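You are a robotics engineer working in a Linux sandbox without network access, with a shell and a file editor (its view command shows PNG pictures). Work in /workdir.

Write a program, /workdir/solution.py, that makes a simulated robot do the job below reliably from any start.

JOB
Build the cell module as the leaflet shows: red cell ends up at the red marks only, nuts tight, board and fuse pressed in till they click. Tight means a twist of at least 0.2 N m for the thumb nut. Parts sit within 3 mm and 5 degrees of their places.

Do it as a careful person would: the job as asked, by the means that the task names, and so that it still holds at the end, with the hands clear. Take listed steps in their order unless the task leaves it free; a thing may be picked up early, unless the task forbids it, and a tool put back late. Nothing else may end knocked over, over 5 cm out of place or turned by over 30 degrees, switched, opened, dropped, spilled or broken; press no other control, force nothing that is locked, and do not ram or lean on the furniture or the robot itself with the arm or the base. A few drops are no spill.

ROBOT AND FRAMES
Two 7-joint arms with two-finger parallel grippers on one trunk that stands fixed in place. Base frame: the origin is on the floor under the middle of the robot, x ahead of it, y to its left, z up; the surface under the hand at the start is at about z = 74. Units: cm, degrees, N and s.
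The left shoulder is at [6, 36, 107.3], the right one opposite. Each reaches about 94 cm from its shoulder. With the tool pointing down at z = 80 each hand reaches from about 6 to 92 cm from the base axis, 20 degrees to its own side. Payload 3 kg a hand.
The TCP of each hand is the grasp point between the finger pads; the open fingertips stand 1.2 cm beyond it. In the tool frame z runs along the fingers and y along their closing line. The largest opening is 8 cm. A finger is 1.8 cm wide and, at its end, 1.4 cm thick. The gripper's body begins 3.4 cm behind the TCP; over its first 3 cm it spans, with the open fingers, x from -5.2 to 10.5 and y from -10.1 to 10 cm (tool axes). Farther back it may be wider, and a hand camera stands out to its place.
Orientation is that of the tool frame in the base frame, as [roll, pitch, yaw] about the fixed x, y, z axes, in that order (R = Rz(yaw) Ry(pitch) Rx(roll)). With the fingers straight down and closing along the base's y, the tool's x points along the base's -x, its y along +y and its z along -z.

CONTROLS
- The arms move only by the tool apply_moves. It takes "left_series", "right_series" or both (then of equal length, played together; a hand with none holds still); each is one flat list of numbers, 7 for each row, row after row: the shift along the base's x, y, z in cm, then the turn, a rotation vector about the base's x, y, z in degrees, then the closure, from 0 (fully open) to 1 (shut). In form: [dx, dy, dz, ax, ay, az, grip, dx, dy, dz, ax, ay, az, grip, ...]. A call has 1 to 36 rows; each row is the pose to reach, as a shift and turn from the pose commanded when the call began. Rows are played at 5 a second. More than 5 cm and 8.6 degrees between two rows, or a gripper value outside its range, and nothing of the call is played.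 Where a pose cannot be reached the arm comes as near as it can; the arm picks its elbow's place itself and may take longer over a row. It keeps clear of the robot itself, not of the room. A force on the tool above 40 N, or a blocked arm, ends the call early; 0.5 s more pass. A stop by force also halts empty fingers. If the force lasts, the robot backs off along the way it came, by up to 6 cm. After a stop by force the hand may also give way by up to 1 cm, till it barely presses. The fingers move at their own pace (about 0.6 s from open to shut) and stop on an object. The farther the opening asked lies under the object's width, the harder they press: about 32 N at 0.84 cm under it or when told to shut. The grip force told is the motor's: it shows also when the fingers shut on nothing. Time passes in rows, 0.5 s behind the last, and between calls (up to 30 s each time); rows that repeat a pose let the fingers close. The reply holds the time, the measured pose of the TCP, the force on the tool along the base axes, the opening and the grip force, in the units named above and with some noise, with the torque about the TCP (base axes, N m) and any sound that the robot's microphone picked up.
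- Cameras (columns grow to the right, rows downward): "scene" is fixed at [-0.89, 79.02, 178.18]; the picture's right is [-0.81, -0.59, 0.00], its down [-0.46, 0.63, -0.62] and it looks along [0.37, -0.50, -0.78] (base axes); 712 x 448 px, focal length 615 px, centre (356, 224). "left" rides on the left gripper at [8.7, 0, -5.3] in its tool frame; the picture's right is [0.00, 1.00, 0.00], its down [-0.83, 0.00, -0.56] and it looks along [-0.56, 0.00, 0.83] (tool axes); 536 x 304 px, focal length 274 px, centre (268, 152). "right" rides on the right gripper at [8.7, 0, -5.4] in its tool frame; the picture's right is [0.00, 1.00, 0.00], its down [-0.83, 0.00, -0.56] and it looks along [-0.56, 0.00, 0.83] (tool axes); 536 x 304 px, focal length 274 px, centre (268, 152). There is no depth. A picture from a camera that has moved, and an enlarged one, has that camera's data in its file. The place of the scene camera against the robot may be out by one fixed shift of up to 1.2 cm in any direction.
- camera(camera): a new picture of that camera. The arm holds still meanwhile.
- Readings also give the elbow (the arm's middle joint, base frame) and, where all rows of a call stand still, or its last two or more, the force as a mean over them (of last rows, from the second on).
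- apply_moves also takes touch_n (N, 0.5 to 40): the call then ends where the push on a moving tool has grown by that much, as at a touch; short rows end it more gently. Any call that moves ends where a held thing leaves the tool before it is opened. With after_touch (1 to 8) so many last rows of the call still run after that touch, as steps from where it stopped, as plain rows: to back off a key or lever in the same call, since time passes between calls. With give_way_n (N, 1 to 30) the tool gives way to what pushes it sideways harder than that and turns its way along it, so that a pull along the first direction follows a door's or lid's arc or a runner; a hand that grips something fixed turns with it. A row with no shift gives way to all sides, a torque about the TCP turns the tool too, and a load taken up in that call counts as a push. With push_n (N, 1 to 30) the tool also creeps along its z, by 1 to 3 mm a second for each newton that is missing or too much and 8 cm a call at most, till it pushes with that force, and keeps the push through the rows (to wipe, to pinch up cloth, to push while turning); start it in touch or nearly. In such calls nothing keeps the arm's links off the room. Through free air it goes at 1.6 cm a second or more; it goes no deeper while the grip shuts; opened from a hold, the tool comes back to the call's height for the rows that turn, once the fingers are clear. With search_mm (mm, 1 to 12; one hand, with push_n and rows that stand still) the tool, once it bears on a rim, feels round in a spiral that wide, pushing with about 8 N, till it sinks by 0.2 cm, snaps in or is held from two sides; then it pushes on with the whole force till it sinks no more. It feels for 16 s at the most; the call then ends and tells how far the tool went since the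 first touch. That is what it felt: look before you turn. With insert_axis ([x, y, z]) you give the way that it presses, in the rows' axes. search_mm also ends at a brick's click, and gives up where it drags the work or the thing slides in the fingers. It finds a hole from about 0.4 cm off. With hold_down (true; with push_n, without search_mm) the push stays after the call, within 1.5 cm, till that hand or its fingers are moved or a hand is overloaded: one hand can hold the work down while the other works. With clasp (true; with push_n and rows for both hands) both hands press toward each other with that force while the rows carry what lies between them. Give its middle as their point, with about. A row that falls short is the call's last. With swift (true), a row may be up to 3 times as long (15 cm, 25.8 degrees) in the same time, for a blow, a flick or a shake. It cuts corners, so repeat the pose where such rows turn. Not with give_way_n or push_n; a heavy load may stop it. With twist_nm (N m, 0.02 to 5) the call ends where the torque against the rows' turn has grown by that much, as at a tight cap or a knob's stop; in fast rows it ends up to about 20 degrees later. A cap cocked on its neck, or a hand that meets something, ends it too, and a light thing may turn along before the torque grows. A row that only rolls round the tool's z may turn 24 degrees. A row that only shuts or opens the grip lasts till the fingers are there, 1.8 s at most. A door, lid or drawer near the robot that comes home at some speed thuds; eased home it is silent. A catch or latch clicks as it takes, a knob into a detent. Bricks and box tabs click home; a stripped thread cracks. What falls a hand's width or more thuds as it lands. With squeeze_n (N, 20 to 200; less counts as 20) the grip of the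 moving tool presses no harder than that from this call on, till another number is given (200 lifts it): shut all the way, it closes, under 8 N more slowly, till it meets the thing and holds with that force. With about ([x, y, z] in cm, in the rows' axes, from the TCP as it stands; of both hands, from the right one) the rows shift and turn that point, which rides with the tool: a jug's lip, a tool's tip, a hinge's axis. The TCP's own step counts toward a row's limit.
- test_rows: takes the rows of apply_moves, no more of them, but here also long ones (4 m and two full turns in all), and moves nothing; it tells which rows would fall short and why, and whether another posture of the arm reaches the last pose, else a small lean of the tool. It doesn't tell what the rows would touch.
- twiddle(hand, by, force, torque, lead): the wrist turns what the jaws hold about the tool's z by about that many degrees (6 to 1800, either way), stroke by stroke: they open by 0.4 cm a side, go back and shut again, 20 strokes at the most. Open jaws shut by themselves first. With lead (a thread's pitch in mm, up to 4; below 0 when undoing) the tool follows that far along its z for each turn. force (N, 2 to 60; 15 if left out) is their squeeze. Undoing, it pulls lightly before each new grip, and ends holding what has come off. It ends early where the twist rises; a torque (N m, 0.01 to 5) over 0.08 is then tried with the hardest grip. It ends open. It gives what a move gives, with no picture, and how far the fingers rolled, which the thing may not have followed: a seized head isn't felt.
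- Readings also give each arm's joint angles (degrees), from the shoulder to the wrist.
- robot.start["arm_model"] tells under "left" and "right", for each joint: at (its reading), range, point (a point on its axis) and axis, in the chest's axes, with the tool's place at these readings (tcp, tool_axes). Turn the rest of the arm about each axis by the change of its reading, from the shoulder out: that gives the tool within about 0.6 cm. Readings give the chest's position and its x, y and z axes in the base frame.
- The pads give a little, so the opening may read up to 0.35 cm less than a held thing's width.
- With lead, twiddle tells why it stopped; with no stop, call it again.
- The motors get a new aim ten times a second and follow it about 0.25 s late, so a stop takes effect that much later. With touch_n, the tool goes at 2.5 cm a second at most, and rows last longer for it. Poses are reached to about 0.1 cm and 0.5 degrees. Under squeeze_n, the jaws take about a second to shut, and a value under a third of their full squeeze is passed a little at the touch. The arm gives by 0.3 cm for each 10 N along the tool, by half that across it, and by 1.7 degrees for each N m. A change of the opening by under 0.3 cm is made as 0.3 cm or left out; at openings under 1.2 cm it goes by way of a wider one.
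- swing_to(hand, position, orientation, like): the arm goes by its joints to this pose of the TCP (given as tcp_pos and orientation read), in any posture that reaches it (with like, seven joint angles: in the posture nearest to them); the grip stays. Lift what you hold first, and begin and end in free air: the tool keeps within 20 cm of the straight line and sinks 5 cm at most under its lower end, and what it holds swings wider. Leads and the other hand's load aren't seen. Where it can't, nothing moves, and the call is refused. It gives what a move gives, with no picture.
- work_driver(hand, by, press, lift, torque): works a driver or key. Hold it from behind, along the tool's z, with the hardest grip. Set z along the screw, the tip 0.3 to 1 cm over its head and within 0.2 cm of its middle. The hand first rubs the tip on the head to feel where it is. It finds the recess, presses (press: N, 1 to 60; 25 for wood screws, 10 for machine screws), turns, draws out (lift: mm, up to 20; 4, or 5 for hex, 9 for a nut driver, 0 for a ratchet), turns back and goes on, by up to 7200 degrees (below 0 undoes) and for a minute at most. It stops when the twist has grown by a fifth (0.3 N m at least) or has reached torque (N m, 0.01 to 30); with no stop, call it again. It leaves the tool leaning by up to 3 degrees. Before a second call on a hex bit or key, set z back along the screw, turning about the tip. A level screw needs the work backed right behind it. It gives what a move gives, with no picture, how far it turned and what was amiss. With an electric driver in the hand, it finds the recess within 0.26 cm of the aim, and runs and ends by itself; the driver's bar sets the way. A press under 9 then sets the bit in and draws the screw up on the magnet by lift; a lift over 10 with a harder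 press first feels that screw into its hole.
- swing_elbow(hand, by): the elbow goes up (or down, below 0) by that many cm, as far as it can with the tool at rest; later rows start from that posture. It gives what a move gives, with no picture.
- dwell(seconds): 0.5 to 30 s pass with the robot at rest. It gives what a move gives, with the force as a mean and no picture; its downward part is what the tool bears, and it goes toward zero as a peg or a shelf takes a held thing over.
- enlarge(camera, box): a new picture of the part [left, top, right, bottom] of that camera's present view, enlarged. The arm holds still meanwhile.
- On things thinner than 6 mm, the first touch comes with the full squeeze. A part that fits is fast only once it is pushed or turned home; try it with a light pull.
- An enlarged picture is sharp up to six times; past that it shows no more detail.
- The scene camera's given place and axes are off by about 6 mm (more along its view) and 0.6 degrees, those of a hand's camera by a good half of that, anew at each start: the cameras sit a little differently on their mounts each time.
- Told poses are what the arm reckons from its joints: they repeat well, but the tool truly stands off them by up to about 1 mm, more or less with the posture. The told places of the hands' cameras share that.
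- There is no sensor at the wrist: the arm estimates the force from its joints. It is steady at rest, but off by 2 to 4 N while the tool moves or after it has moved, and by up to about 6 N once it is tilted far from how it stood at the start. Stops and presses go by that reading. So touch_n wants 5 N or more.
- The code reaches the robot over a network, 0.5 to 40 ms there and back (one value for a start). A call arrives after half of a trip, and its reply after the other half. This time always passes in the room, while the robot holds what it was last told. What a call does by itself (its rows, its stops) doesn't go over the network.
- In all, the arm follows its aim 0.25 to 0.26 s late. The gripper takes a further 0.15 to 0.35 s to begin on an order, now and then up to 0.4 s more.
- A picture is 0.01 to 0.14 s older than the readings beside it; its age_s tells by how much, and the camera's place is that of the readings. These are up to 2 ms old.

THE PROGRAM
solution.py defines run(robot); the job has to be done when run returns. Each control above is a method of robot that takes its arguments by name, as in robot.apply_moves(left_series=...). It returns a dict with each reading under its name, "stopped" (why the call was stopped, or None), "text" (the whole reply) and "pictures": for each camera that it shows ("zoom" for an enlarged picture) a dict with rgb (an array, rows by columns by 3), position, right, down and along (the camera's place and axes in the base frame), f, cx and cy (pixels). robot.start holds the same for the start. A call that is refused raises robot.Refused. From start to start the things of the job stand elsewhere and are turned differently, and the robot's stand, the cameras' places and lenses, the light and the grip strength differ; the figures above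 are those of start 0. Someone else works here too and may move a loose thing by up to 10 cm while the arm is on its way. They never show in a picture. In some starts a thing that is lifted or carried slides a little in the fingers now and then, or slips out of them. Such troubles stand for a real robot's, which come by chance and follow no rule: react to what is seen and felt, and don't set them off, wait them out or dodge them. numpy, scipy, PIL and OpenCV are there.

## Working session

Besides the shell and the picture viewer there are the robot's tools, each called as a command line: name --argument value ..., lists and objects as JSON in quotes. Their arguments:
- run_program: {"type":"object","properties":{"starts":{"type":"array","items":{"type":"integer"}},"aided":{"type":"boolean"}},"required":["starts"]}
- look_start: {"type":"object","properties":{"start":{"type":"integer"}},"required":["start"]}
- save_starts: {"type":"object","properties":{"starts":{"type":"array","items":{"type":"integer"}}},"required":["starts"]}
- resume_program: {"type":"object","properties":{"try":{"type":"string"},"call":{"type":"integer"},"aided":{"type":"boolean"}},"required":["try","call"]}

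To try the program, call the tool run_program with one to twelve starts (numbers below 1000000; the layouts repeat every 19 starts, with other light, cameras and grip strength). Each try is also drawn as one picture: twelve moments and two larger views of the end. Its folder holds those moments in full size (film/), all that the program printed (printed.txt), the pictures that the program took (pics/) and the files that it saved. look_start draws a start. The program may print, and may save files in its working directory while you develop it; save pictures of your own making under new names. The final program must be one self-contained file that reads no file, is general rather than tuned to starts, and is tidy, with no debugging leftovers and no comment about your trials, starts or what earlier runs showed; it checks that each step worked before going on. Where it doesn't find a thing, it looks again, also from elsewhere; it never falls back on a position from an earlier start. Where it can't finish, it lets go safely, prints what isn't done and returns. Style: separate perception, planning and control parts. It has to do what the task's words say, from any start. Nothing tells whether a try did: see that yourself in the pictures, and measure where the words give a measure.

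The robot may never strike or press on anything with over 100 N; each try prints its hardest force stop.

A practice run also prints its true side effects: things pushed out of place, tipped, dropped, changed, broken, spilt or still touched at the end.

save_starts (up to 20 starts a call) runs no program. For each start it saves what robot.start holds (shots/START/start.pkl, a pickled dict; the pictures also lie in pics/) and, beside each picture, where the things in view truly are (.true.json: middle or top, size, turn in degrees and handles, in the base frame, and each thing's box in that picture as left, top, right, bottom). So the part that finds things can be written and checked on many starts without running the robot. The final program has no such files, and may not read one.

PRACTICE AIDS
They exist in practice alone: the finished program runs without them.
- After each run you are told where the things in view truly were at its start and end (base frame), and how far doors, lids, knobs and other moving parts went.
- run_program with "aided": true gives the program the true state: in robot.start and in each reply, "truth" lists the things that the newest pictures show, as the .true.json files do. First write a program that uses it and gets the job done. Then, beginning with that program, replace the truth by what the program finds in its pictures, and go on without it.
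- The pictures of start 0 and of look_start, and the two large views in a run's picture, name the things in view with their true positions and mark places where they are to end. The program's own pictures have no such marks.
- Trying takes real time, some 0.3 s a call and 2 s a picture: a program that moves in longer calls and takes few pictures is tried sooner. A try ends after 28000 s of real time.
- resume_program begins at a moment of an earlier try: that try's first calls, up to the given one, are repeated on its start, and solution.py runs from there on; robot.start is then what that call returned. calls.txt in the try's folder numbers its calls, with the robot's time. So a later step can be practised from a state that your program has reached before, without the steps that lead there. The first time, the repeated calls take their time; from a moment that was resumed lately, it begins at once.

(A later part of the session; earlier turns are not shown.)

```bash
cd /workdir; cat src/50_plan.py
```

```text
# ======================================================================================
# Planning
# ======================================================================================

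DOWN = turn(y=180)
TIP = 1.2  # how far the fingertips stand beyond the TCP
RELEASE = 0.45  # how much wider than a thing the fingers open to let it go
HANDING_ROOM = 1.6  # how much wider they open when it goes from hand to hand
TRAVEL_Z = TABLE_Z + 12.0  # the hands and their loads travel above this
RESTING = np.array([-17.0, 6.0, 0.0, 106.0, 0.0, 68.0, -17.0])  # joint angles with the hand high and to the side
UPRIGHT = np.array([-17.0, 0.0, 0.0, 112.0, 0.0, 68.0, -17.0])  # the same with the first and third axes in line
CAMERA = shift(8.665, 0.0, -5.365) @ turn(y=-34.2) @ turn(z=90)  # a hand camera in its tool frame


@functools.lru_cache(maxsize=None)
def hand_shape(opening):
    return Shape(hand_prisms(opening, margin=0.15))


@functools.lru_cache(maxsize=None)
def finger_shape(opening):
    """The fingers as they hide things in the hand's own pictures."""
    return Shape(finger_prisms(opening, margin=0.2))


def hand_at(pose, opening):
    return Body(hand_shape(round(opening, 1)), pose)


def clearance(scene, body, *without, most=1.0):
    """The gap between a body and everything else but the table, up to most."""
    points = apply(body.pose, body.shape.wire)
    low, high = points.min(0) - most, points.max(0) + most
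    gap = most
    for other in scene.things(*without) + scene.room:
        corners = outline(other)
        if (corners.min(0) < high).all() and (corners.max(0) > low).all():
            gap = separation(body, other, gap)
            if gap < 0:
                break
    return gap


def swing_and_yaw(pose):
    """Splits a tool pose into a level rotation vector, its tilt, and the yaw of the upright tool."""
    axis = np.cross(-UP, pose[:3, 2])
    swing = unit(axis) * (180.0 - tilt_of(pose))
    return swing, yaw_of(inverse(turn(*swing)) @ pose @ DOWN)


class Reach:
    """A rough model of an arm, to rank poses before the robot is asked about them."""

    WRIST, OFFSET, UPPER_ARM, FOREARM, MOST = 20.7, 8.8, 32.7, 39.3, 70.0

    def __init__(self, model, chest):
        self.shoulder = np.array(model["point"][0]) + chest
        self.sense = np.sign(np.dot(model["axis"][6], model["tool_axes"][2]))
        self.middle = -np.mean(model["range"][6]) * self.sense
        self.half_range = np.ptp(model["range"][6]) / 2
        self.model, self.chest = model, chest

    def tool_at(self, joints):
        """The tool pose at these joint angles."""
        model, pose = self.model, shift(*self.model["tcp"])
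        pose[:3, :3] = Rotation.from_matrix(np.transpose(model["tool_axes"])).as_matrix()
        for point, axis, angle in reversed(list(zip(model["point"], model["axis"], joints - model["at"]))):
            pose = shift(*point) @ turn(*angle * unit(axis)) @ shift(*np.negative(point)) @ pose
        return shift(*self.chest) @ pose

    def posture(self, pose):
        """With the elbow at its highest: the line from the shoulder to the wrist, how far the tool is bent
        down from the forearm, and how far the last joint stands from the middle of its range."""
        aside = unit(apply(inverse(pose), self.shoulder) * [1, 1, 0])
        line = apply(pose, self.OFFSET * aside - self.WRIST * UP) - self.shoulder
        stretch, along = length(line), unit(line)
        part = (stretch ** 2 + self.UPPER_ARM ** 2 - self.FOREARM ** 2) / (2 * stretch)
        upper_arm = part * along + np.sqrt(max(self.UPPER_ARM ** 2 - part ** 2, 0.0)) * unit(UP - along * along[2])
        plane = np.array([-UP, unit(line * [1, 1, 0])])
        bend = heading(plane @ (line - upper_arm)) - heading(plane @ pose[:3, 2]) - 12.0
        return line, bend, wrap(heading(apply(inverse(pose), self.shoulder + upper_arm)) - self.middle)

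    def roll(self, pose):
        return self.posture(pose)[2]

    def strain(self, pose):
        """From 0 for an easy pose to infinity for one out of reach."""
        line, bend, roll = self.posture(pose)
        nearest, farthest = length(np.maximum(line, [-np.inf, -np.inf, 0.0])), length(line)  # on the way down to it
        if nearest < 22.0 or farthest > self.MOST or abs(roll) > self.half_range - 12:
            return np.inf
        return (max(farthest - 62.0, 29.0 - nearest, 0.0) / 5) ** 2 + (max(10 - bend, 0.0) / 20) ** 2 + (roll / 150) ** 4

    def line(self, start, end, step=3.0, turn_step=12.0, eased=False):
        """Poses from start to end; the tool turns the way round that keeps the last joint in its range."""
        (swing, yaw), (last_swing, last_yaw) = swing_and_yaw(start), swing_and_yaw(end)
        round_shoulder = wrap(heading(end[:3, 3] - self.shoulder) - heading(start[:3, 3] - self.shoulder))
        expected = self.roll(end) - self.roll(start) + round_shoulder
        spin = expected + wrap(last_yaw - yaw - expected)
        size = max(length(end[:3, 3] - start[:3, 3]) / step, (abs(spin) + length(last_swing - swing)) / turn_step)
        if eased:
            count = int(size + 2.5)
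            speeds = np.minimum(np.minimum(np.arange(count), np.arange(count)[::-1]) * 0.4 + 0.3, 1.0)
            while speeds.sum() < size:
                speeds = np.insert(speeds, len(speeds) // 2, 1.0)
        else:
            speeds = np.ones(int(size) + 1)
        return [shift(*(start[:3, 3] + part * (end[:3, 3] - start[:3, 3]))) @ turn(*(swing + part * (last_swing - swing)))
                @ turn(z=yaw + part * spin) @ DOWN for part in np.cumsum(speeds) / speeds.sum()]


Load = namedtuple("Load", "shape hold")  # hold is its pose in the tool frame


def moving_bodies(pose, opening, load):
    return [hand_at(pose, opening)] + ([Body(load.shape, pose @ load.hold)] if load else [])


def above(pose, opening, load=None):
    """The pose, lifted straight up to the height for travel."""
    return raised(pose, max(0.0, TRAVEL_Z - min(lowest(body) for body in moving_bodies(pose, opening, load))))


def routes(scene, reach, start, end, opening, load=None):
    """Lists of corners that lead from start to end clear of everything: up, across and down."""
    first, last = above(start, opening, load), above(end, opening, load)
    first_gap, last_gap = (min(clearance(scene, body) for body in moving_bodies(pose, opening, load)) for pose in (first, last))
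    if last_gap < 0:
        return
    wanted = min(first_gap, last_gap) - 0.2
    for lift, back in ((0, 0), (4, 0), (0, 12), (9, 0), (6, 16), (16, 0), (16, 16)):
        corners = [raised(first, lift), raised(last, lift)]
        if back:
            across = reach.line(*corners)
            corners.insert(1, shift(x=-back) @ across[len(across) // 2])
        samples = [pose for one, other in zip(corners, corners[1:]) for pose in reach.line(one, other, 2.5, 15.0)]
        bodies = [body for pose in samples for body in moving_bodies(pose, opening, load)]
        if all(lowest(body) > TRAVEL_Z - 2.5 and clearance(scene, body) >= wanted for body in bodies):
            yield corners + [end]


def view_pose(target, distance, yaw, lean):
    """The tool pose from which the hand camera looks at a point from that far."""
    camera = tool_pose([0, 0, 0], yaw, lean) @ CAMERA
    return tool_pose(target - distance * camera[:3, 2] - camera[:3, 3], yaw, lean)


def before_plain_ground(scene, pose, load):
    """The pose and some beside it; first those at which the camera sees the fewest like things behind the load."""
    def clutter(option):
        eye = (option @ CAMERA)[:3, 3]
        rays = unit(apply(option @ load.hold, 1.25 * load.shape.wire) - eye)
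        return sum(np.isfinite(thing.shape.cast(apply(inverse(thing.pose), eye), rays @ thing.pose[:3, :3])[0]).sum()
                   for thing in scene.things() if thing.shape is load.shape)

    return sorted((shift(*aside * pose[:3, 1] * [1, 1, 0]) @ pose for aside in (0, 3, -3, 5, -5, 8, -8)), key=clutter)


def off_table(tool, width):
    """The tool pose, lifted as far as the fingertips need to clear the table."""
    tips = list(itertools.product((-0.9, 0.9), (-width / 2 - 1.7, width / 2 + 1.7), (TIP,)))
    return raised(tool, max(0.0, TABLE_Z + 0.12 - apply(tool, tips)[:, 2].min()))


class Grip(namedtuple("Grip", "point along width spin lean askew roll aside back cost", defaults=[0.0] * 7)):
    """A way to take a thing. The TCP goes to a point of it, and the tool's yaw stands spin degrees from its
    axis number along. Gripped askew, the thing turns to the pads. aside and back move the TCP off the point."""

    def on(self, pose):
        yaw = self.spin + self.askew + (0.0 if self.along is None else heading(pose[:3, self.along]))
        tool = tool_pose(apply(pose, self.point), yaw) @ turn(x=self.roll) @ turn(y=self.lean)
        return off_table(tool @ shift(self.aside, 0.0, -self.back), self.width)

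    def suits(self, thing):
        """Whether the fingers pass the thing on their way down, and their pads then cover the point."""
        pose = self.on(thing.pose)
        return (np.abs(apply(inverse(pose) @ thing.pose, self.point)).max() < 1.08
                and all(separation(hand_at(raised(pose, height), self.opening()), thing) > 0 for height in (0.0, 0.6, 1.2)))

    def is_met_by(self, opening):
        """Whether shut fingers that read this opening have the thing between them."""
        return -0.5 < opening - self.width < 0.25

    def opening(self):
        """How wide the fingers stand on the way down."""
        askew = np.radians(abs(self.askew))
        return min(8.0, self.width / np.cos(askew) + 1.8 * np.tan(askew) + 0.7)


WIDTHS = {CELL: 2 * CELL_RADIUS, NUT: 2 * NUT_RADIUS, BAR: BAR_WIDTH, BOARD: BOARD_WIDTH,
          SHORT_STRIP: STRIP_WIDTH, LONG_STRIP: STRIP_WIDTH, FUSE: FUSE_WIDTH}
NUT_GRIP = (0, 0, TIP + 0.25)


def upright_grips(thing):
    """Grips from above on a thing that stands as it will be mounted."""
    kind = thing.kind
    if not kind.symmetry:
        point = (0, 0, np.sign(thing.pose[2, 2]) * (CELL_LENGTH / 2 - 0.15)) if kind is CELL else NUT_GRIP
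        return [Grip(point, None, WIDTHS[kind], spin) for spin in range(-180, 180, 15)]
    if kind is FUSE:
        return [Grip((0, 0, FUSE_HEIGHT - 0.3), 0, FUSE_THICKNESS, spin) for spin in (0, 180)]
    places, height = {BAR: ((0, 2, -2), 0.13), BOARD: ((0, 1, -1), 0.13),
                      SHORT_STRIP: ((0, 2, -2), 0.72), LONG_STRIP: ((0, 2, -2, 7.7), 0.72)}[kind]
    plain_end = 1.0 if kind is BOARD else 0.0  # the camera measures the board best by its connector
    return [Grip((x, 0, TIP + height), 0, WIDTHS[kind], spin, cost=abs(x) / 4 + cost)
            for x in places for spin, cost in ((0, 0.0), (180, plain_end))]


def righting_grips(thing, end):
    """Slanted grips on a lying cell or fuse, after which it can be turned with that end (1 or -1) up."""
    tilt = np.degrees(np.arccos(end * thing.pose[2, 2]))
    places, most = ((2.4, 1.2), (48, 30)) if thing.kind is CELL else ((1.8,), (50, 32))
    if thing.kind is CELL and tilt < 60:
        places = (CELL_LENGTH / 2 - 0.15, *places)
    return [Grip((0, 0, end * z), 2, WIDTHS[thing.kind], spin + (180 if end < 0 else 0), sense * min(tilt, lean), cost=number / 2)
            for number, z in enumerate(places) for spin, sense, lean in zip((0, 180), (1, -1), most)]


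# The ways to pinch each kind: the axis along which the fingers close (None: across a round part),
# the width there, the middle of the points that can be taken, and how far they reach from it.
PINCHES = {CELL: [(None, WIDTHS[CELL], (0, 0, 0), (0, 0, 3.2)), (2, CELL_LENGTH, (0, 0, 0), (0, 0, 0))],
           NUT: [(None, WIDTHS[NUT], (0, 0, 0.9), (0, 0, 0.3)), (2, NUT_HEIGHT, (0, 0, 0.7), (0, 0, 0))],
           FUSE: [(0, FUSE_WIDTH, (0, 0, 1.0), (0, 0, 0.7)), (1, FUSE_THICKNESS, (0, 0, 1.0), (1.1, 0, 0.7)),
                  (2, FUSE_HEIGHT + BLADE_LENGTH, (0, 0, 0.45), (0, 0, 0))],
           BAR: [(1, BAR_WIDTH, (0, 0, 0.5), (9, 0, 0))],
           BOARD: [(1, BOARD_WIDTH, (0, 0, 0.65), (3, 0, 0)), (2, BOARD_HEIGHT, (0.5, 0, 0.65), (2, 1.2, 0))],
           **{kind: [(1, STRIP_WIDTH, (0, 0, 0.7), (7, 0, 0)), (2, STRIP_HEIGHT, (0, 0, 0.7), (7, 0.9, 0))]
              for kind in (SHORT_STRIP, LONG_STRIP)}}


@functools.lru_cache(maxsize=None)
def varied_grips(pinch, lying, count=5000):
    """Grips drawn at random round a plain pinch, each with some of its numbers changed."""
    (axis, width, middle, reach), random = pinch, np.random.default_rng(0)
    along, spins = (axis, (90, -90)) if axis is not None else (2, (0, 180)) if lying else (None, range(0, 360, 10))
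    most = np.array([*reach, 55, 42 if axis is None or reach[0] > 1.5 else 22, 25, 0.65, 0.85])
    changed = random.random((count, 8)) < random.uniform(0.4, 1.0, (count, 1)) * [0.8, 0.8, 0.8, 1.2, 1.0, 0.5, 0.5, 0.6]
    steps = np.unique(np.round(random.uniform(-1, 1, (count, 8)) * changed, 1) * most, axis=0)
    steps[:, 7] = np.abs(steps[:, 7])
    costs = 0.3 + 0.5 * (axis == 2) + np.abs(steps) @ [1 / 3, 1 / 3, 1 / 3, 1 / 25, 1 / 12, 1 / 8, 2.0, 2.0]
    return [Grip(middle + step[:3], along, width, spin, *step[3:], cost)
            for step, cost in zip(steps, costs) for spin in random.permutation(spins)[:2]]


def shifting_grips(thing):
    """All grips that may take a thing out of a tight spot."""
    grips = [grip._replace(lean=lean, cost=grip.cost + abs(lean) / 20)
             for grip in upright_grips(thing) for lean in (0, 25, -20) if is_upright(thing)]
    return grips + [grip for pinch in PINCHES[thing.kind] if pinch[0] is None or abs(thing.pose[2, pinch[0]]) < 0.6
                    for grip in varied_grips(pinch, is_lying(thing))]


def fastening_grips(thing):
    """Where the hand goes to tighten a nut, or to press on the top of another part."""
    if thing.kind is NUT:
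        return upright_grips(thing)
    return [Grip((0, 0, thing.shape.high[2] + TIP + 0.4), 0, 0.0, spin) for spin in range(-180, 180, 90)]


def held_pose(thing, grip, tool):
    """The thing's pose in the tool frame once the pads have centred and squared it."""
    hold = inverse(tool) @ thing.pose
    point = apply(hold, grip.point)
    if thing.kind.symmetry or abs(hold[1, 2]) > 0.75:
        axis = hold[:3, np.abs(hold[1, :3]).argmax()]
        square = aligning(axis, axis * [0, 1, 0])
    else:
        square = aligning(hold[:3, 2], hold[:3, 2] * [1, 0, 1])
    return shift(*point * [1, 0, 1]) @ square @ shift(*-point) @ hold


def tool_for(kind, goal, hold, near):
    """The tool pose, of those like near, that puts the held thing at its goal."""
    if kind.symmetry:
        options = [goal @ turn(z=spin) @ inverse(hold) for spin in range(0, 360, kind.symmetry)]
        return min(options, key=lambda pose: length(rotation_between(near, pose)))
    turned = aligning((near @ hold)[:3, 2], goal[:3, 2]) @ near
    return shift(*(goal[:3, 3] - (turned @ hold)[:3, 3])) @ turned


def tools_for(kind, goal, hold, step=15):
< truncated lines 285-365 >
...nd's Pick."""

    def opening(self):
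        return self.grip.opening()

    def stations(self):
        load = self.arm.carried() or Load(self.thing.shape, held_pose(self.thing, self.grip, self.pick))
        taking = [above(self.pick, self.opening()), self.pick, above(self.pick, self.grip.width, load)]
        return ([] if self.arm.load else taking) + [above(self.place, self.grip.width, load), self.place]


class Shove(namedtuple("Shove", "cost arm thing fingers pick place")):
    """Pushes a thing along with a fingertip, while the fingers stand that far apart."""

    def opening(self):
        return self.fingers

    def stations(self):
        return [above(self.pick, self.fingers), self.pick, self.place]


class Planner:
    """Chooses the arm, the grip and the poses for moving a thing."""

    LEAST_GAP = 0.05

    def __init__(self, scene, arms, failed):
        self.scene, self.arms, self.failed, self.gaps = scene, arms, failed, {}

    def cost(self, arm, pose, opening, thing):
        """How awkward a pose of the hand is; infinite where it is out of reach or touches something."""
        strain = arm.reach.strain(pose)
        if strain == np.inf:
            return strain
        key = (thing, round(opening, 1), *np.round(pose[:3].ravel(), 2))
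        if key not in self.gaps:
            hand = hand_at(pose, opening)
            self.gaps[key] = clearance(self.scene, hand, thing, most=0.6) if lowest(hand) > TABLE_Z else -1.0
        gap = self.gaps[key]
        return strain + 6 * (0.6 - gap) ** 2 if gap > self.LEAST_GAP else np.inf

    def tries(self, arm, pose):
        """How often a move from about that pose has failed; one of the same arm from near it counts half."""
        offsets = [offset_from(move.pick, pose) for move in self.failed if move.arm is arm]
        return sum(1.0 if length(offset / [1, 1, 1, 20, 20, 20]) < 0.6 else 0.5 * (length(offset[:3]) < 3) for offset in offsets)

    def picks(self, thing, grips, most=16, wanted=lambda pick: True):
        """The best ways to take the thing, some for each arm."""
        picks, best = {arm: [] for arm in self.arms}, np.inf
        for grip in sorted(grips, key=lambda one: one.cost):
            arms = [arm for arm, own in picks.items() if len(own) < most or grip.cost < own[-1].cost]
            if not arms or grip.cost > best + 2.5:
                break
            pose = grip.on(thing.pose)
            for arm in arms:
                across = max(0.0, -np.sign(arm.reach.shoulder[1]) * pose[1, 3])
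                cost = grip.cost + self.cost(arm, pose, grip.opening(), thing) + 0.5 * arm.parked
                cost += across / 10 + (max(across - 15, 0.0) / 7) ** 2
                if cost < np.inf and grip.suits(thing):
                    pick = Pick(cost + self.tries(arm, pose) ** 2, arm, grip, pose, held_pose(thing, grip, pose))
                    if wanted(pick):
                        picks[arm], best = sorted([*picks[arm], pick], key=lambda one: one.cost)[:most], min(best, pick.cost)
        return sum(picks.values(), [])

    def places(self, arm, thing, hold, width, goal):
        """(cost, pose) for each pose of the hand that sets the held thing at its goal."""
        for pose in tools_for(thing.kind, goal, hold):
            lifted = off_table(pose, width)
            drop = lifted[2, 3] - pose[2, 3]
            if tilt_of(pose) > 115 and drop < 1.0:
                cost = self.cost(arm, lifted, width + RELEASE, thing)
                if cost < np.inf:
                    yield cost + (180 - tilt_of(pose)) / 60 + 8 * drop ** 2, lifted

    def moves(self, thing, picks, goal, seat=None):
        moves = []
        for cost, arm, grip, pick, hold in picks:
            for more, place in self.places(arm, thing, hold, grip.width, goal):
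                turning = abs(arm.reach.roll(place) - arm.reach.roll(pick)) / 300
                if thing.kind is not CELL or not seat or abs(place[:3, 0] @ self.scene.base.pose[:3, 0]) > 0.99:
                    moves.append(Move(cost + more + turning, arm, thing, grip, pick, place, goal, seat))
        return moves

    def free_spots(self, thing, room, most):
        """Points of the table with that much room round them, those near the thing and the module first."""
        scene = self.scene
        xs, ys = (np.arange(low + room + 1, high - room - 1, 2.0) for low, high in zip(scene.low, scene.high))
        spots = np.array(list(itertools.product(xs, ys))).reshape(-1, 2)
        taken = np.vstack([apply(other.pose, other.shape.wire[::3])[:, :2] for other in scene.things(thing)])
        gaps = cKDTree(taken).query(spots)[0]
        away = np.linalg.norm(spots - (thing.position[:2] + scene.base.position[:2]) / 2, axis=1)
        chosen = []
        for index in np.argsort(away / 8 - np.minimum(gaps, 9) + 2 * scene.brink(spots)):
            spot = spots[index]
            if gaps[index] > room and spot[0] < scene.leaflet.position[0] - room and all(length(spot - other) > 5 for other in chosen):
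                chosen.append(spot)
        return chosen[:most]

    def table_goals(self, thing, rest, most=8):
        """Poses on free parts of the table in which the thing rests in that way."""
        turns = [0] if not thing.kind.symmetry and abs(rest[2, 2]) > 0.9 else sorted(range(-150, 181, 30), key=abs)
        for (x, y), yaw in itertools.product(self.free_spots(thing, 4.0, most), turns):
            goal = flat_pose(x, y, yaw) @ rest
            body = Body(thing.shape, goal)
            corners = outline(body)[:, :2]
            on_table = (corners > self.scene.low + 2).all() and (corners < self.scene.high - 2).all()
            if on_table and clearance(self.scene, body, thing, most=2.0) >= 2.0:
                yield goal

    def shifting(self, thing, _):
        """(grips, goals, seat) for putting the thing elsewhere as it rests."""
        return shifting_grips(thing), self.table_goals(thing, levelled(thing)), None

    def righting(self, thing, seat):
        """(grips, goals, seat) for standing up a lying cell on the table, or the fuse in its stand."""
        if is_lying(thing) and thing.kind is FUSE and self.scene.stand:
            return righting_grips(thing, 1), [IN_STAND.pose(self.scene)], IN_STAND
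        if is_lying(thing) and thing.kind is CELL:
            end = np.sign(seat.relative[2, 2])
            return righting_grips(thing, end), self.table_goals(thing, CELL.rests[int(end < 0)]), None
        return [], [], None

    def first_moves(self, thing, seat, stages, held=()):
        """Moves that begin a way through the stages to the seat. held is the pick of a thing already in a hand."""
        if not stages:
            goal = seat.pose(self.scene)
            grips = upright_grips(thing) if is_upright(thing) and not is_reversed(thing, seat) else []
            if thing.kind in (CELL, FUSE) and is_lying(thing):
                grips = righting_grips(thing, np.sign(goal[2, 2]))[:1 if thing.kind is FUSE else None]
            return self.moves(thing, held or self.picks(thing, grips), goal, seat)
        grips, goals, stop = stages[0](thing, seat)
        start, picks, found = thing.pose, held or self.picks(thing, grips), []
        for goal in goals if picks else ():
            thing.pose = goal
            after = [move.cost for move in self.first_moves(thing, seat, stages[1:])] if seat else [0.0]
            thing.pose = start
            moves = after and self.moves(thing, picks, goal, stop)
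            if moves:
                found.append([move._replace(cost=move.cost + min(after) + self.scene.brink(goal[:2, 3])) for move in moves])
            if len(found) >= 8:
                break
        return sum(found, [])

    def handing(self, thing, seat, held=()):
        """Moves that hold out a thing to the other hand, which takes it so that it is the right way up."""
        standing = Thing(thing.kind, raised(seat.relative, 2 * TABLE_Z))
        holds = [(grip, held_pose(standing, grip, grip.on(standing.pose))) for grip in upright_grips(standing) if grip.cost < 1.5]

        def takers(pick):
            return [(grip, hold) for grip, hold in holds
                    if all(separation(hand_at(np.eye(4), pick.grip.width + giving), hand_at(pick.hold @ inverse(hold), grip.width + taking)) > 0.3
                           for giving, taking in ((0, 0), (0, HANDING_ROOM), (HANDING_ROOM, 0)))]

        moves, meeting = [], shift(self.scene.low[0] + 20.0, (self.scene.low[1] + self.scene.high[1]) / 2, TABLE_Z + 24.0)
        for pick in held or self.picks(thing, shifting_grips(thing), 3, takers):
            other, side = next(arm for arm in self.arms if arm is not pick.arm), np.sign(pick.arm.reach.shoulder[1])
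            for (grip, hold), spin in itertools.product(takers(pick), range(-180, 180, 15)):
                tilt = tilt_of(pick.hold @ inverse(hold)) / 2
                place = meeting @ turn(x=-side * tilt) @ turn(z=spin) @ DOWN
                pose = place @ pick.hold @ inverse(hold)
                roll = max(abs(pick.arm.reach.roll(place)), abs(other.reach.roll(pose)))
                if side * pose[1, 2] > 0.9 * np.sin(np.radians(tilt)) and roll < 145:
                    cost = pick.cost + grip.cost + roll / 100 + (90 - tilt) / 20
                    moves.append(Move(cost, pick.arm, thing, pick.grip, pick.pose, place, Pick(0.0, other, grip, pose, hold), None))
        return moves

    def ways(self, things, seat, held=()):
        """Lists of moves that take one of the things toward the seat; the first lists get there in the fewest moves."""
        upright = [thing for thing in things if is_upright(thing) and not is_reversed(thing, seat)]
        lying = [thing for thing in things if thing.kind in (CELL, FUSE) and is_lying(thing)]
        for group in (upright, lying):
            for stages in ((), (self.righting,), (self.shifting,), (self.shifting, self.righting)):
                for some in (group[:3], group[3:]):
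                    yield [move for thing in some for move in self.first_moves(thing, seat, stages, held)]
            yield from self.freeing(group[:2]) if not held else ()
        for thing in things:
            if thing not in upright + lying:
                yield self.handing(thing, seat, held)
                yield from self.clearing([thing]) if not held else ()
                yield from self.freeing([thing]) if not held else ()

    def clearing(self, things, held=()):
        """Moves that only put one of the things on a free part of the table."""
        yield [move for thing in things for move in self.first_moves(thing, None, (self.shifting,), held)]

    def obstacles(self, thing):
        """The fewest loose things without which the thing could be gripped."""
        bare = copy.copy(self.scene)
        bare.loose = [thing]
        hands = [hand_at(pick.pose, pick.grip.opening()) for pick in Planner(bare, self.arms, []).picks(thing, shifting_grips(thing))]
        return min(([other for other in self.scene.loose if other is not thing and separation(hand, other) < 0.3]
                    for hand in hands), key=len, default=[])

    def exits(self, thing):
        """Straight shifts along the table that take a thing well into a place where it can be gripped."""
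        start, least, ways = thing.pose, min(clearance(self.scene, thing, thing), 0.1) - 0.2, []
        grips = [grip for grip in shifting_grips(thing) if grip.cost < 1.0]
        for yaw in range(0, 360, 4):
            places = 0
            for number in range(1, 18):
                way = 1.5 * number * turn(z=yaw)[:3, 0]
                thing.pose = shift(*way) @ start
                if clearance(self.scene, thing, thing) < least or self.scene.brink(thing.position[:2]) > 4:
                    break
                places += number % 2 == 0 and bool(self.picks(thing, grips, 1))
                if places == 2:
                    ways.append(way)
                    break
        thing.pose = start
        return sorted(ways, key=length)

    def shoves(self, thing, count=3000):
        """Pushes that take a thing toward an exit as far as the hand can follow, with hand poses drawn at random."""
        random, found = np.random.default_rng(0), []
        points = apply(thing.pose, thing.shape.wire)
        middle, height = (points.min(0) + points.max(0)) / 2, np.ptp(points[:, 2])
        for way in self.exits(thing)[:24]:
            behind = ((middle - points) @ unit(way)).max()
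            for _ in range(count):
                fingers = random.choice([0.0, 5.0, 8.0])
                tip = middle - (behind + 1.5) * unit(way) + UP * random.uniform(0.2 - height / 2, min(height / 2 - 0.5, 0.3))
                pose = (tool_pose(tip, random.uniform(-180, 180), random.normal(0, 15)) @ turn(x=random.normal(0, 6))
                        @ shift(random.uniform(-0.5, 0.5), random.choice([-1, 1]) * (fingers + 1.4) / 2 * (fingers > 0), -TIP))
                poses = [shift(*step * unit(way)) @ pose for step in np.arange(0.0, length(way) + 1.0, 1.5)]
                for arm in self.arms:
                    costs = list(itertools.takewhile(np.isfinite, (self.cost(arm, one, fingers, thing) for one in poses)))
                    if len(costs) > 2 and separation(hand_at(pose, fingers), thing) > 0.2:
                        cost = max(costs) + len(poses) - 0.8 * len(costs) + self.tries(arm, pose) ** 2
                        found.append(Shove(cost, arm, thing, fingers, pose, poses[len(costs) - 1]))
            if len(found) > 20:
                break
        return found

    def freeing(self, things):
        """Lists of moves that make room round things which no hand can get at."""
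        for thing in things:
            yield from self.clearing(self.obstacles(thing))
            yield self.shoves(thing)

    def choices(self, seat, start_over=False):
        """Lists of moves toward filling the seat, the best first. What lies in the way is dealt with before."""
        goal, blocking = seat.pose(self.scene), self.scene.in_the_way()
        things = sorted((thing for thing in self.scene.loose if thing.kind is seat.kind),
                        key=lambda thing: length(thing.position - goal[:3, 3]))
        held = [Pick(0.0, arm, arm.grip, arm.pose, arm.hold) for arm in self.arms if arm.load]
        if held:
            load = held[0].arm.load
            going_on = load.kind is seat.kind and not (start_over or blocking or load.astray and load.kind.symmetry == 360)
            lists = [self.ways([load] if going_on else [], seat, held), self.clearing([load], held)]
        else:
            direct = [thing for thing in things if blocking == [thing] and not is_reversed(thing, seat)]
            lists = [(self.first_moves(thing, seat, ()) for thing in direct), self.clearing(blocking),
                     self.freeing(blocking), self.ways(things, seat)]
        return (sorted(moves, key=lambda move: move.cost) for moves in itertools.chain(*lists) if moves)
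```

```bash
cd /workdir; sed -n 222,250p src/70_job.py; echo ------; sed -n 283,368p src/50_plan.py
```

```text
        if arm.creep(pick, 0.35) and arm.pose[2, 3] - pick[2, 3] > 0.25:
            raise Lost(f"the room round the {thing.kind.name}")
        arm.set_opening(0.0)
        print("  gripped", arm.side, arm.opening, np.round(grip[0], 1), grip[1], np.round(np.array(grip[2:], float), 1), (arm.pose[:3, 3] - pick[:3, 3]))  #D
        if not grip.is_met_by(arm.opening):
            arm.set_opening(grip.opening())
            raise Lost(f"the {thing.kind.name}")
        arm.load, arm.grip, arm.hold = thing, grip, held_pose(thing, grip, arm.pose)
        self.scene.loose.remove(thing)
        arm.follow([raised(arm.pose, 1.5)])

    def let_go(self, arm):
        """Opens the fingers as far as there is room, and lifts the hand."""
        arm.load = None
        wider = [min(8.0, arm.grip.width + more) for more in (2.0, 1.0)]
        arm.set_opening(next((opening for opening in wider if clearance(self.scene, hand_at(arm.pose, opening)) > 0.3
                              and lowest(hand_at(arm.pose, opening)) > TABLE_Z + 0.05), arm.grip.width + RELEASE))
        arm.follow([raised(arm.pose, 1.5), above(arm.pose, arm.opening)])

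    def hover(self, arm, place):
        """Takes the load over its place, or a little beside that if it stands out better there."""
        pose = above(place, arm.opening, arm.carried())
        if not any(self.visits(arm, before_plain_ground(self.scene, pose, arm.carried()))):
            arm.travel(pose)

    def put_down(self, arm, goal, near):
        """Sets the load down on a free spot of the table."""
        def place(height=0.0):
            return off_table(raised(tool_for(arm.load.kind, goal, arm.hold, near), height), arm.grip.width)
------

def tools_for(kind, goal, hold, step=15):
    """All tool poses that put the held thing at its goal."""
    first = goal @ inverse(hold)
    if not kind.symmetry and abs(goal[2, 2]) > 0.9:
        goal = shift(*goal[:3, 3]) @ turn(z=wrap(yaw_of(goal) - swing_and_yaw(first)[1])) @ shift(*-goal[:3, 3]) @ goal
    return [goal @ turn(z=spin) @ inverse(hold) for spin in range(0, 360, kind.symmetry or step)]


def levelled(thing):
    """The thing as it would rest on a level top at the origin, turned as little as it takes."""
    pose = shift(*-thing.position) @ thing.pose
    if thing.kind is CELL and is_lying(thing):
        pose = aligning(pose[:3, 2], pose[:3, 2] * [1, 1, 0]) @ pose
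    else:
        axis = np.abs(pose[2, :3]).argmax()
        pose = aligning(pose[:3, axis] * np.sign(pose[2, axis]), UP) @ pose
    return raised(pose, -lowest(Body(thing.shape, pose)))


class Seat(namedtuple("Seat", "name kind support relative entry catch", defaults=[0.0])):
    """The place of a part, relative to its support. The part first meets that entry cm above its place.
    One that has to be turned or pressed home rests catch cm above it until then."""

    def holder(self, scene):
        return scene.base if self.support is BASE else scene.stand if self.support is STAND else scene.mounted_of(BAR)[0]

    def is_open(self, scene):
        """Whether its support is there and nothing is mounted in it."""
        return bool(scene.empty([self]) and (self.support is not BAR or scene.mounted_of(BAR)))

    def pose(self, scene):
        return self.holder(scene).pose @ self.relative

    def errors(self, scene, thing):
        """The distance and the angle by which a part is off this seat, into which it cannot sink."""
        goal = self.pose(scene)
        away = thing.position - goal[:3, 3]
        away[2] -= np.clip(away[2], -0.3, 0.0 if thing.fast else self.catch)
        if not self.kind.symmetry:
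            return length(away), tilt_of(inverse(goal) @ thing.pose)
        return length(away), min(length(rotation_between(goal @ turn(z=spin), thing.pose))
                                 for spin in range(0, 360, self.kind.symmetry))


IN_STAND = Seat("fuse in its stand", FUSE, STAND, shift(z=STAND_TOP), BLADE_LENGTH)


def assembly_order(base, shoulder):
    """The seats in the leaflet's order. Each row is filled toward the shoulder, so that the camera sees the next pocket."""
    pockets = sorted(POCKETS, key=lambda pocket: (pocket.y, -length(apply(base.pose, [pocket.x, 0, 0]) - shoulder)))
    cells = [Seat(f"cell {round(x / PITCH) + 4} of the {'long' if y < 0 else 'short'} row", CELL, BASE,
                  shift(x, y, CELL_FOOT + CELL_LENGTH / 2) @ turn(x=0 if red_up else 180), POCKET_RIM - CELL_FOOT)
             for x, y, red_up in pockets]
    strip_z = BAR_Z - STRIP_HEIGHT
    nut_z = BAR_Z + BAR_HEIGHT
    return cells + [
        Seat("blue strip", SHORT_STRIP, BASE, shift(-PITCH / 2, ROW_Y, strip_z), 0.6),
        Seat("orange strip", LONG_STRIP, BASE, shift(0.0, -ROW_Y, strip_z), 0.6),
        Seat("clamp bar", BAR, BASE, shift(z=BAR_Z), STUD_TOP - BAR_Z),
        Seat("first nut", NUT, BAR, shift(-STUD_X, 0.0, BAR_HEIGHT), STUD_TOP - nut_z, 0.6),
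        Seat("second nut", NUT, BAR, shift(STUD_X, 0.0, BAR_HEIGHT), STUD_TOP - nut_z, 0.6),
        Seat("board", BOARD, BAR, shift(BOARD_X, 0.0, PAD_TOP), 0.6, 0.15),
        Seat("fuse", FUSE, BAR, shift(HOLDER_X, 0.0, HOLDER_TOP) @ turn(z=90), BLADE_LENGTH, 0.5)]


def is_reversed(thing, seat):
    """Whether a thing stands on the end that belongs on top."""
    return not is_lying(thing) and thing.pose[2, 2] * seat.relative[2, 2] < 0


def unfinished(scene, seats):
    """The seats that still need work, step by step; within a step, all parts are put on before any is made fast."""
    slack = [thing.seat for thing in scene.mounted if thing.seat.catch and not thing.fast]
    steps = [seat.kind for seat in seats]
    return sorted(scene.empty(seats) + slack, key=lambda seat: steps.index(seat.kind))


Pick = namedtuple("Pick", "cost arm grip pose hold")


class Move(namedtuple("Move", "cost arm thing grip pick place goal seat")):
    """Carries a thing to its goal: a pose in the seat or, without one, on the table; or the other hand's Pick."""

    def opening(self):
        return self.grip.opening()
```

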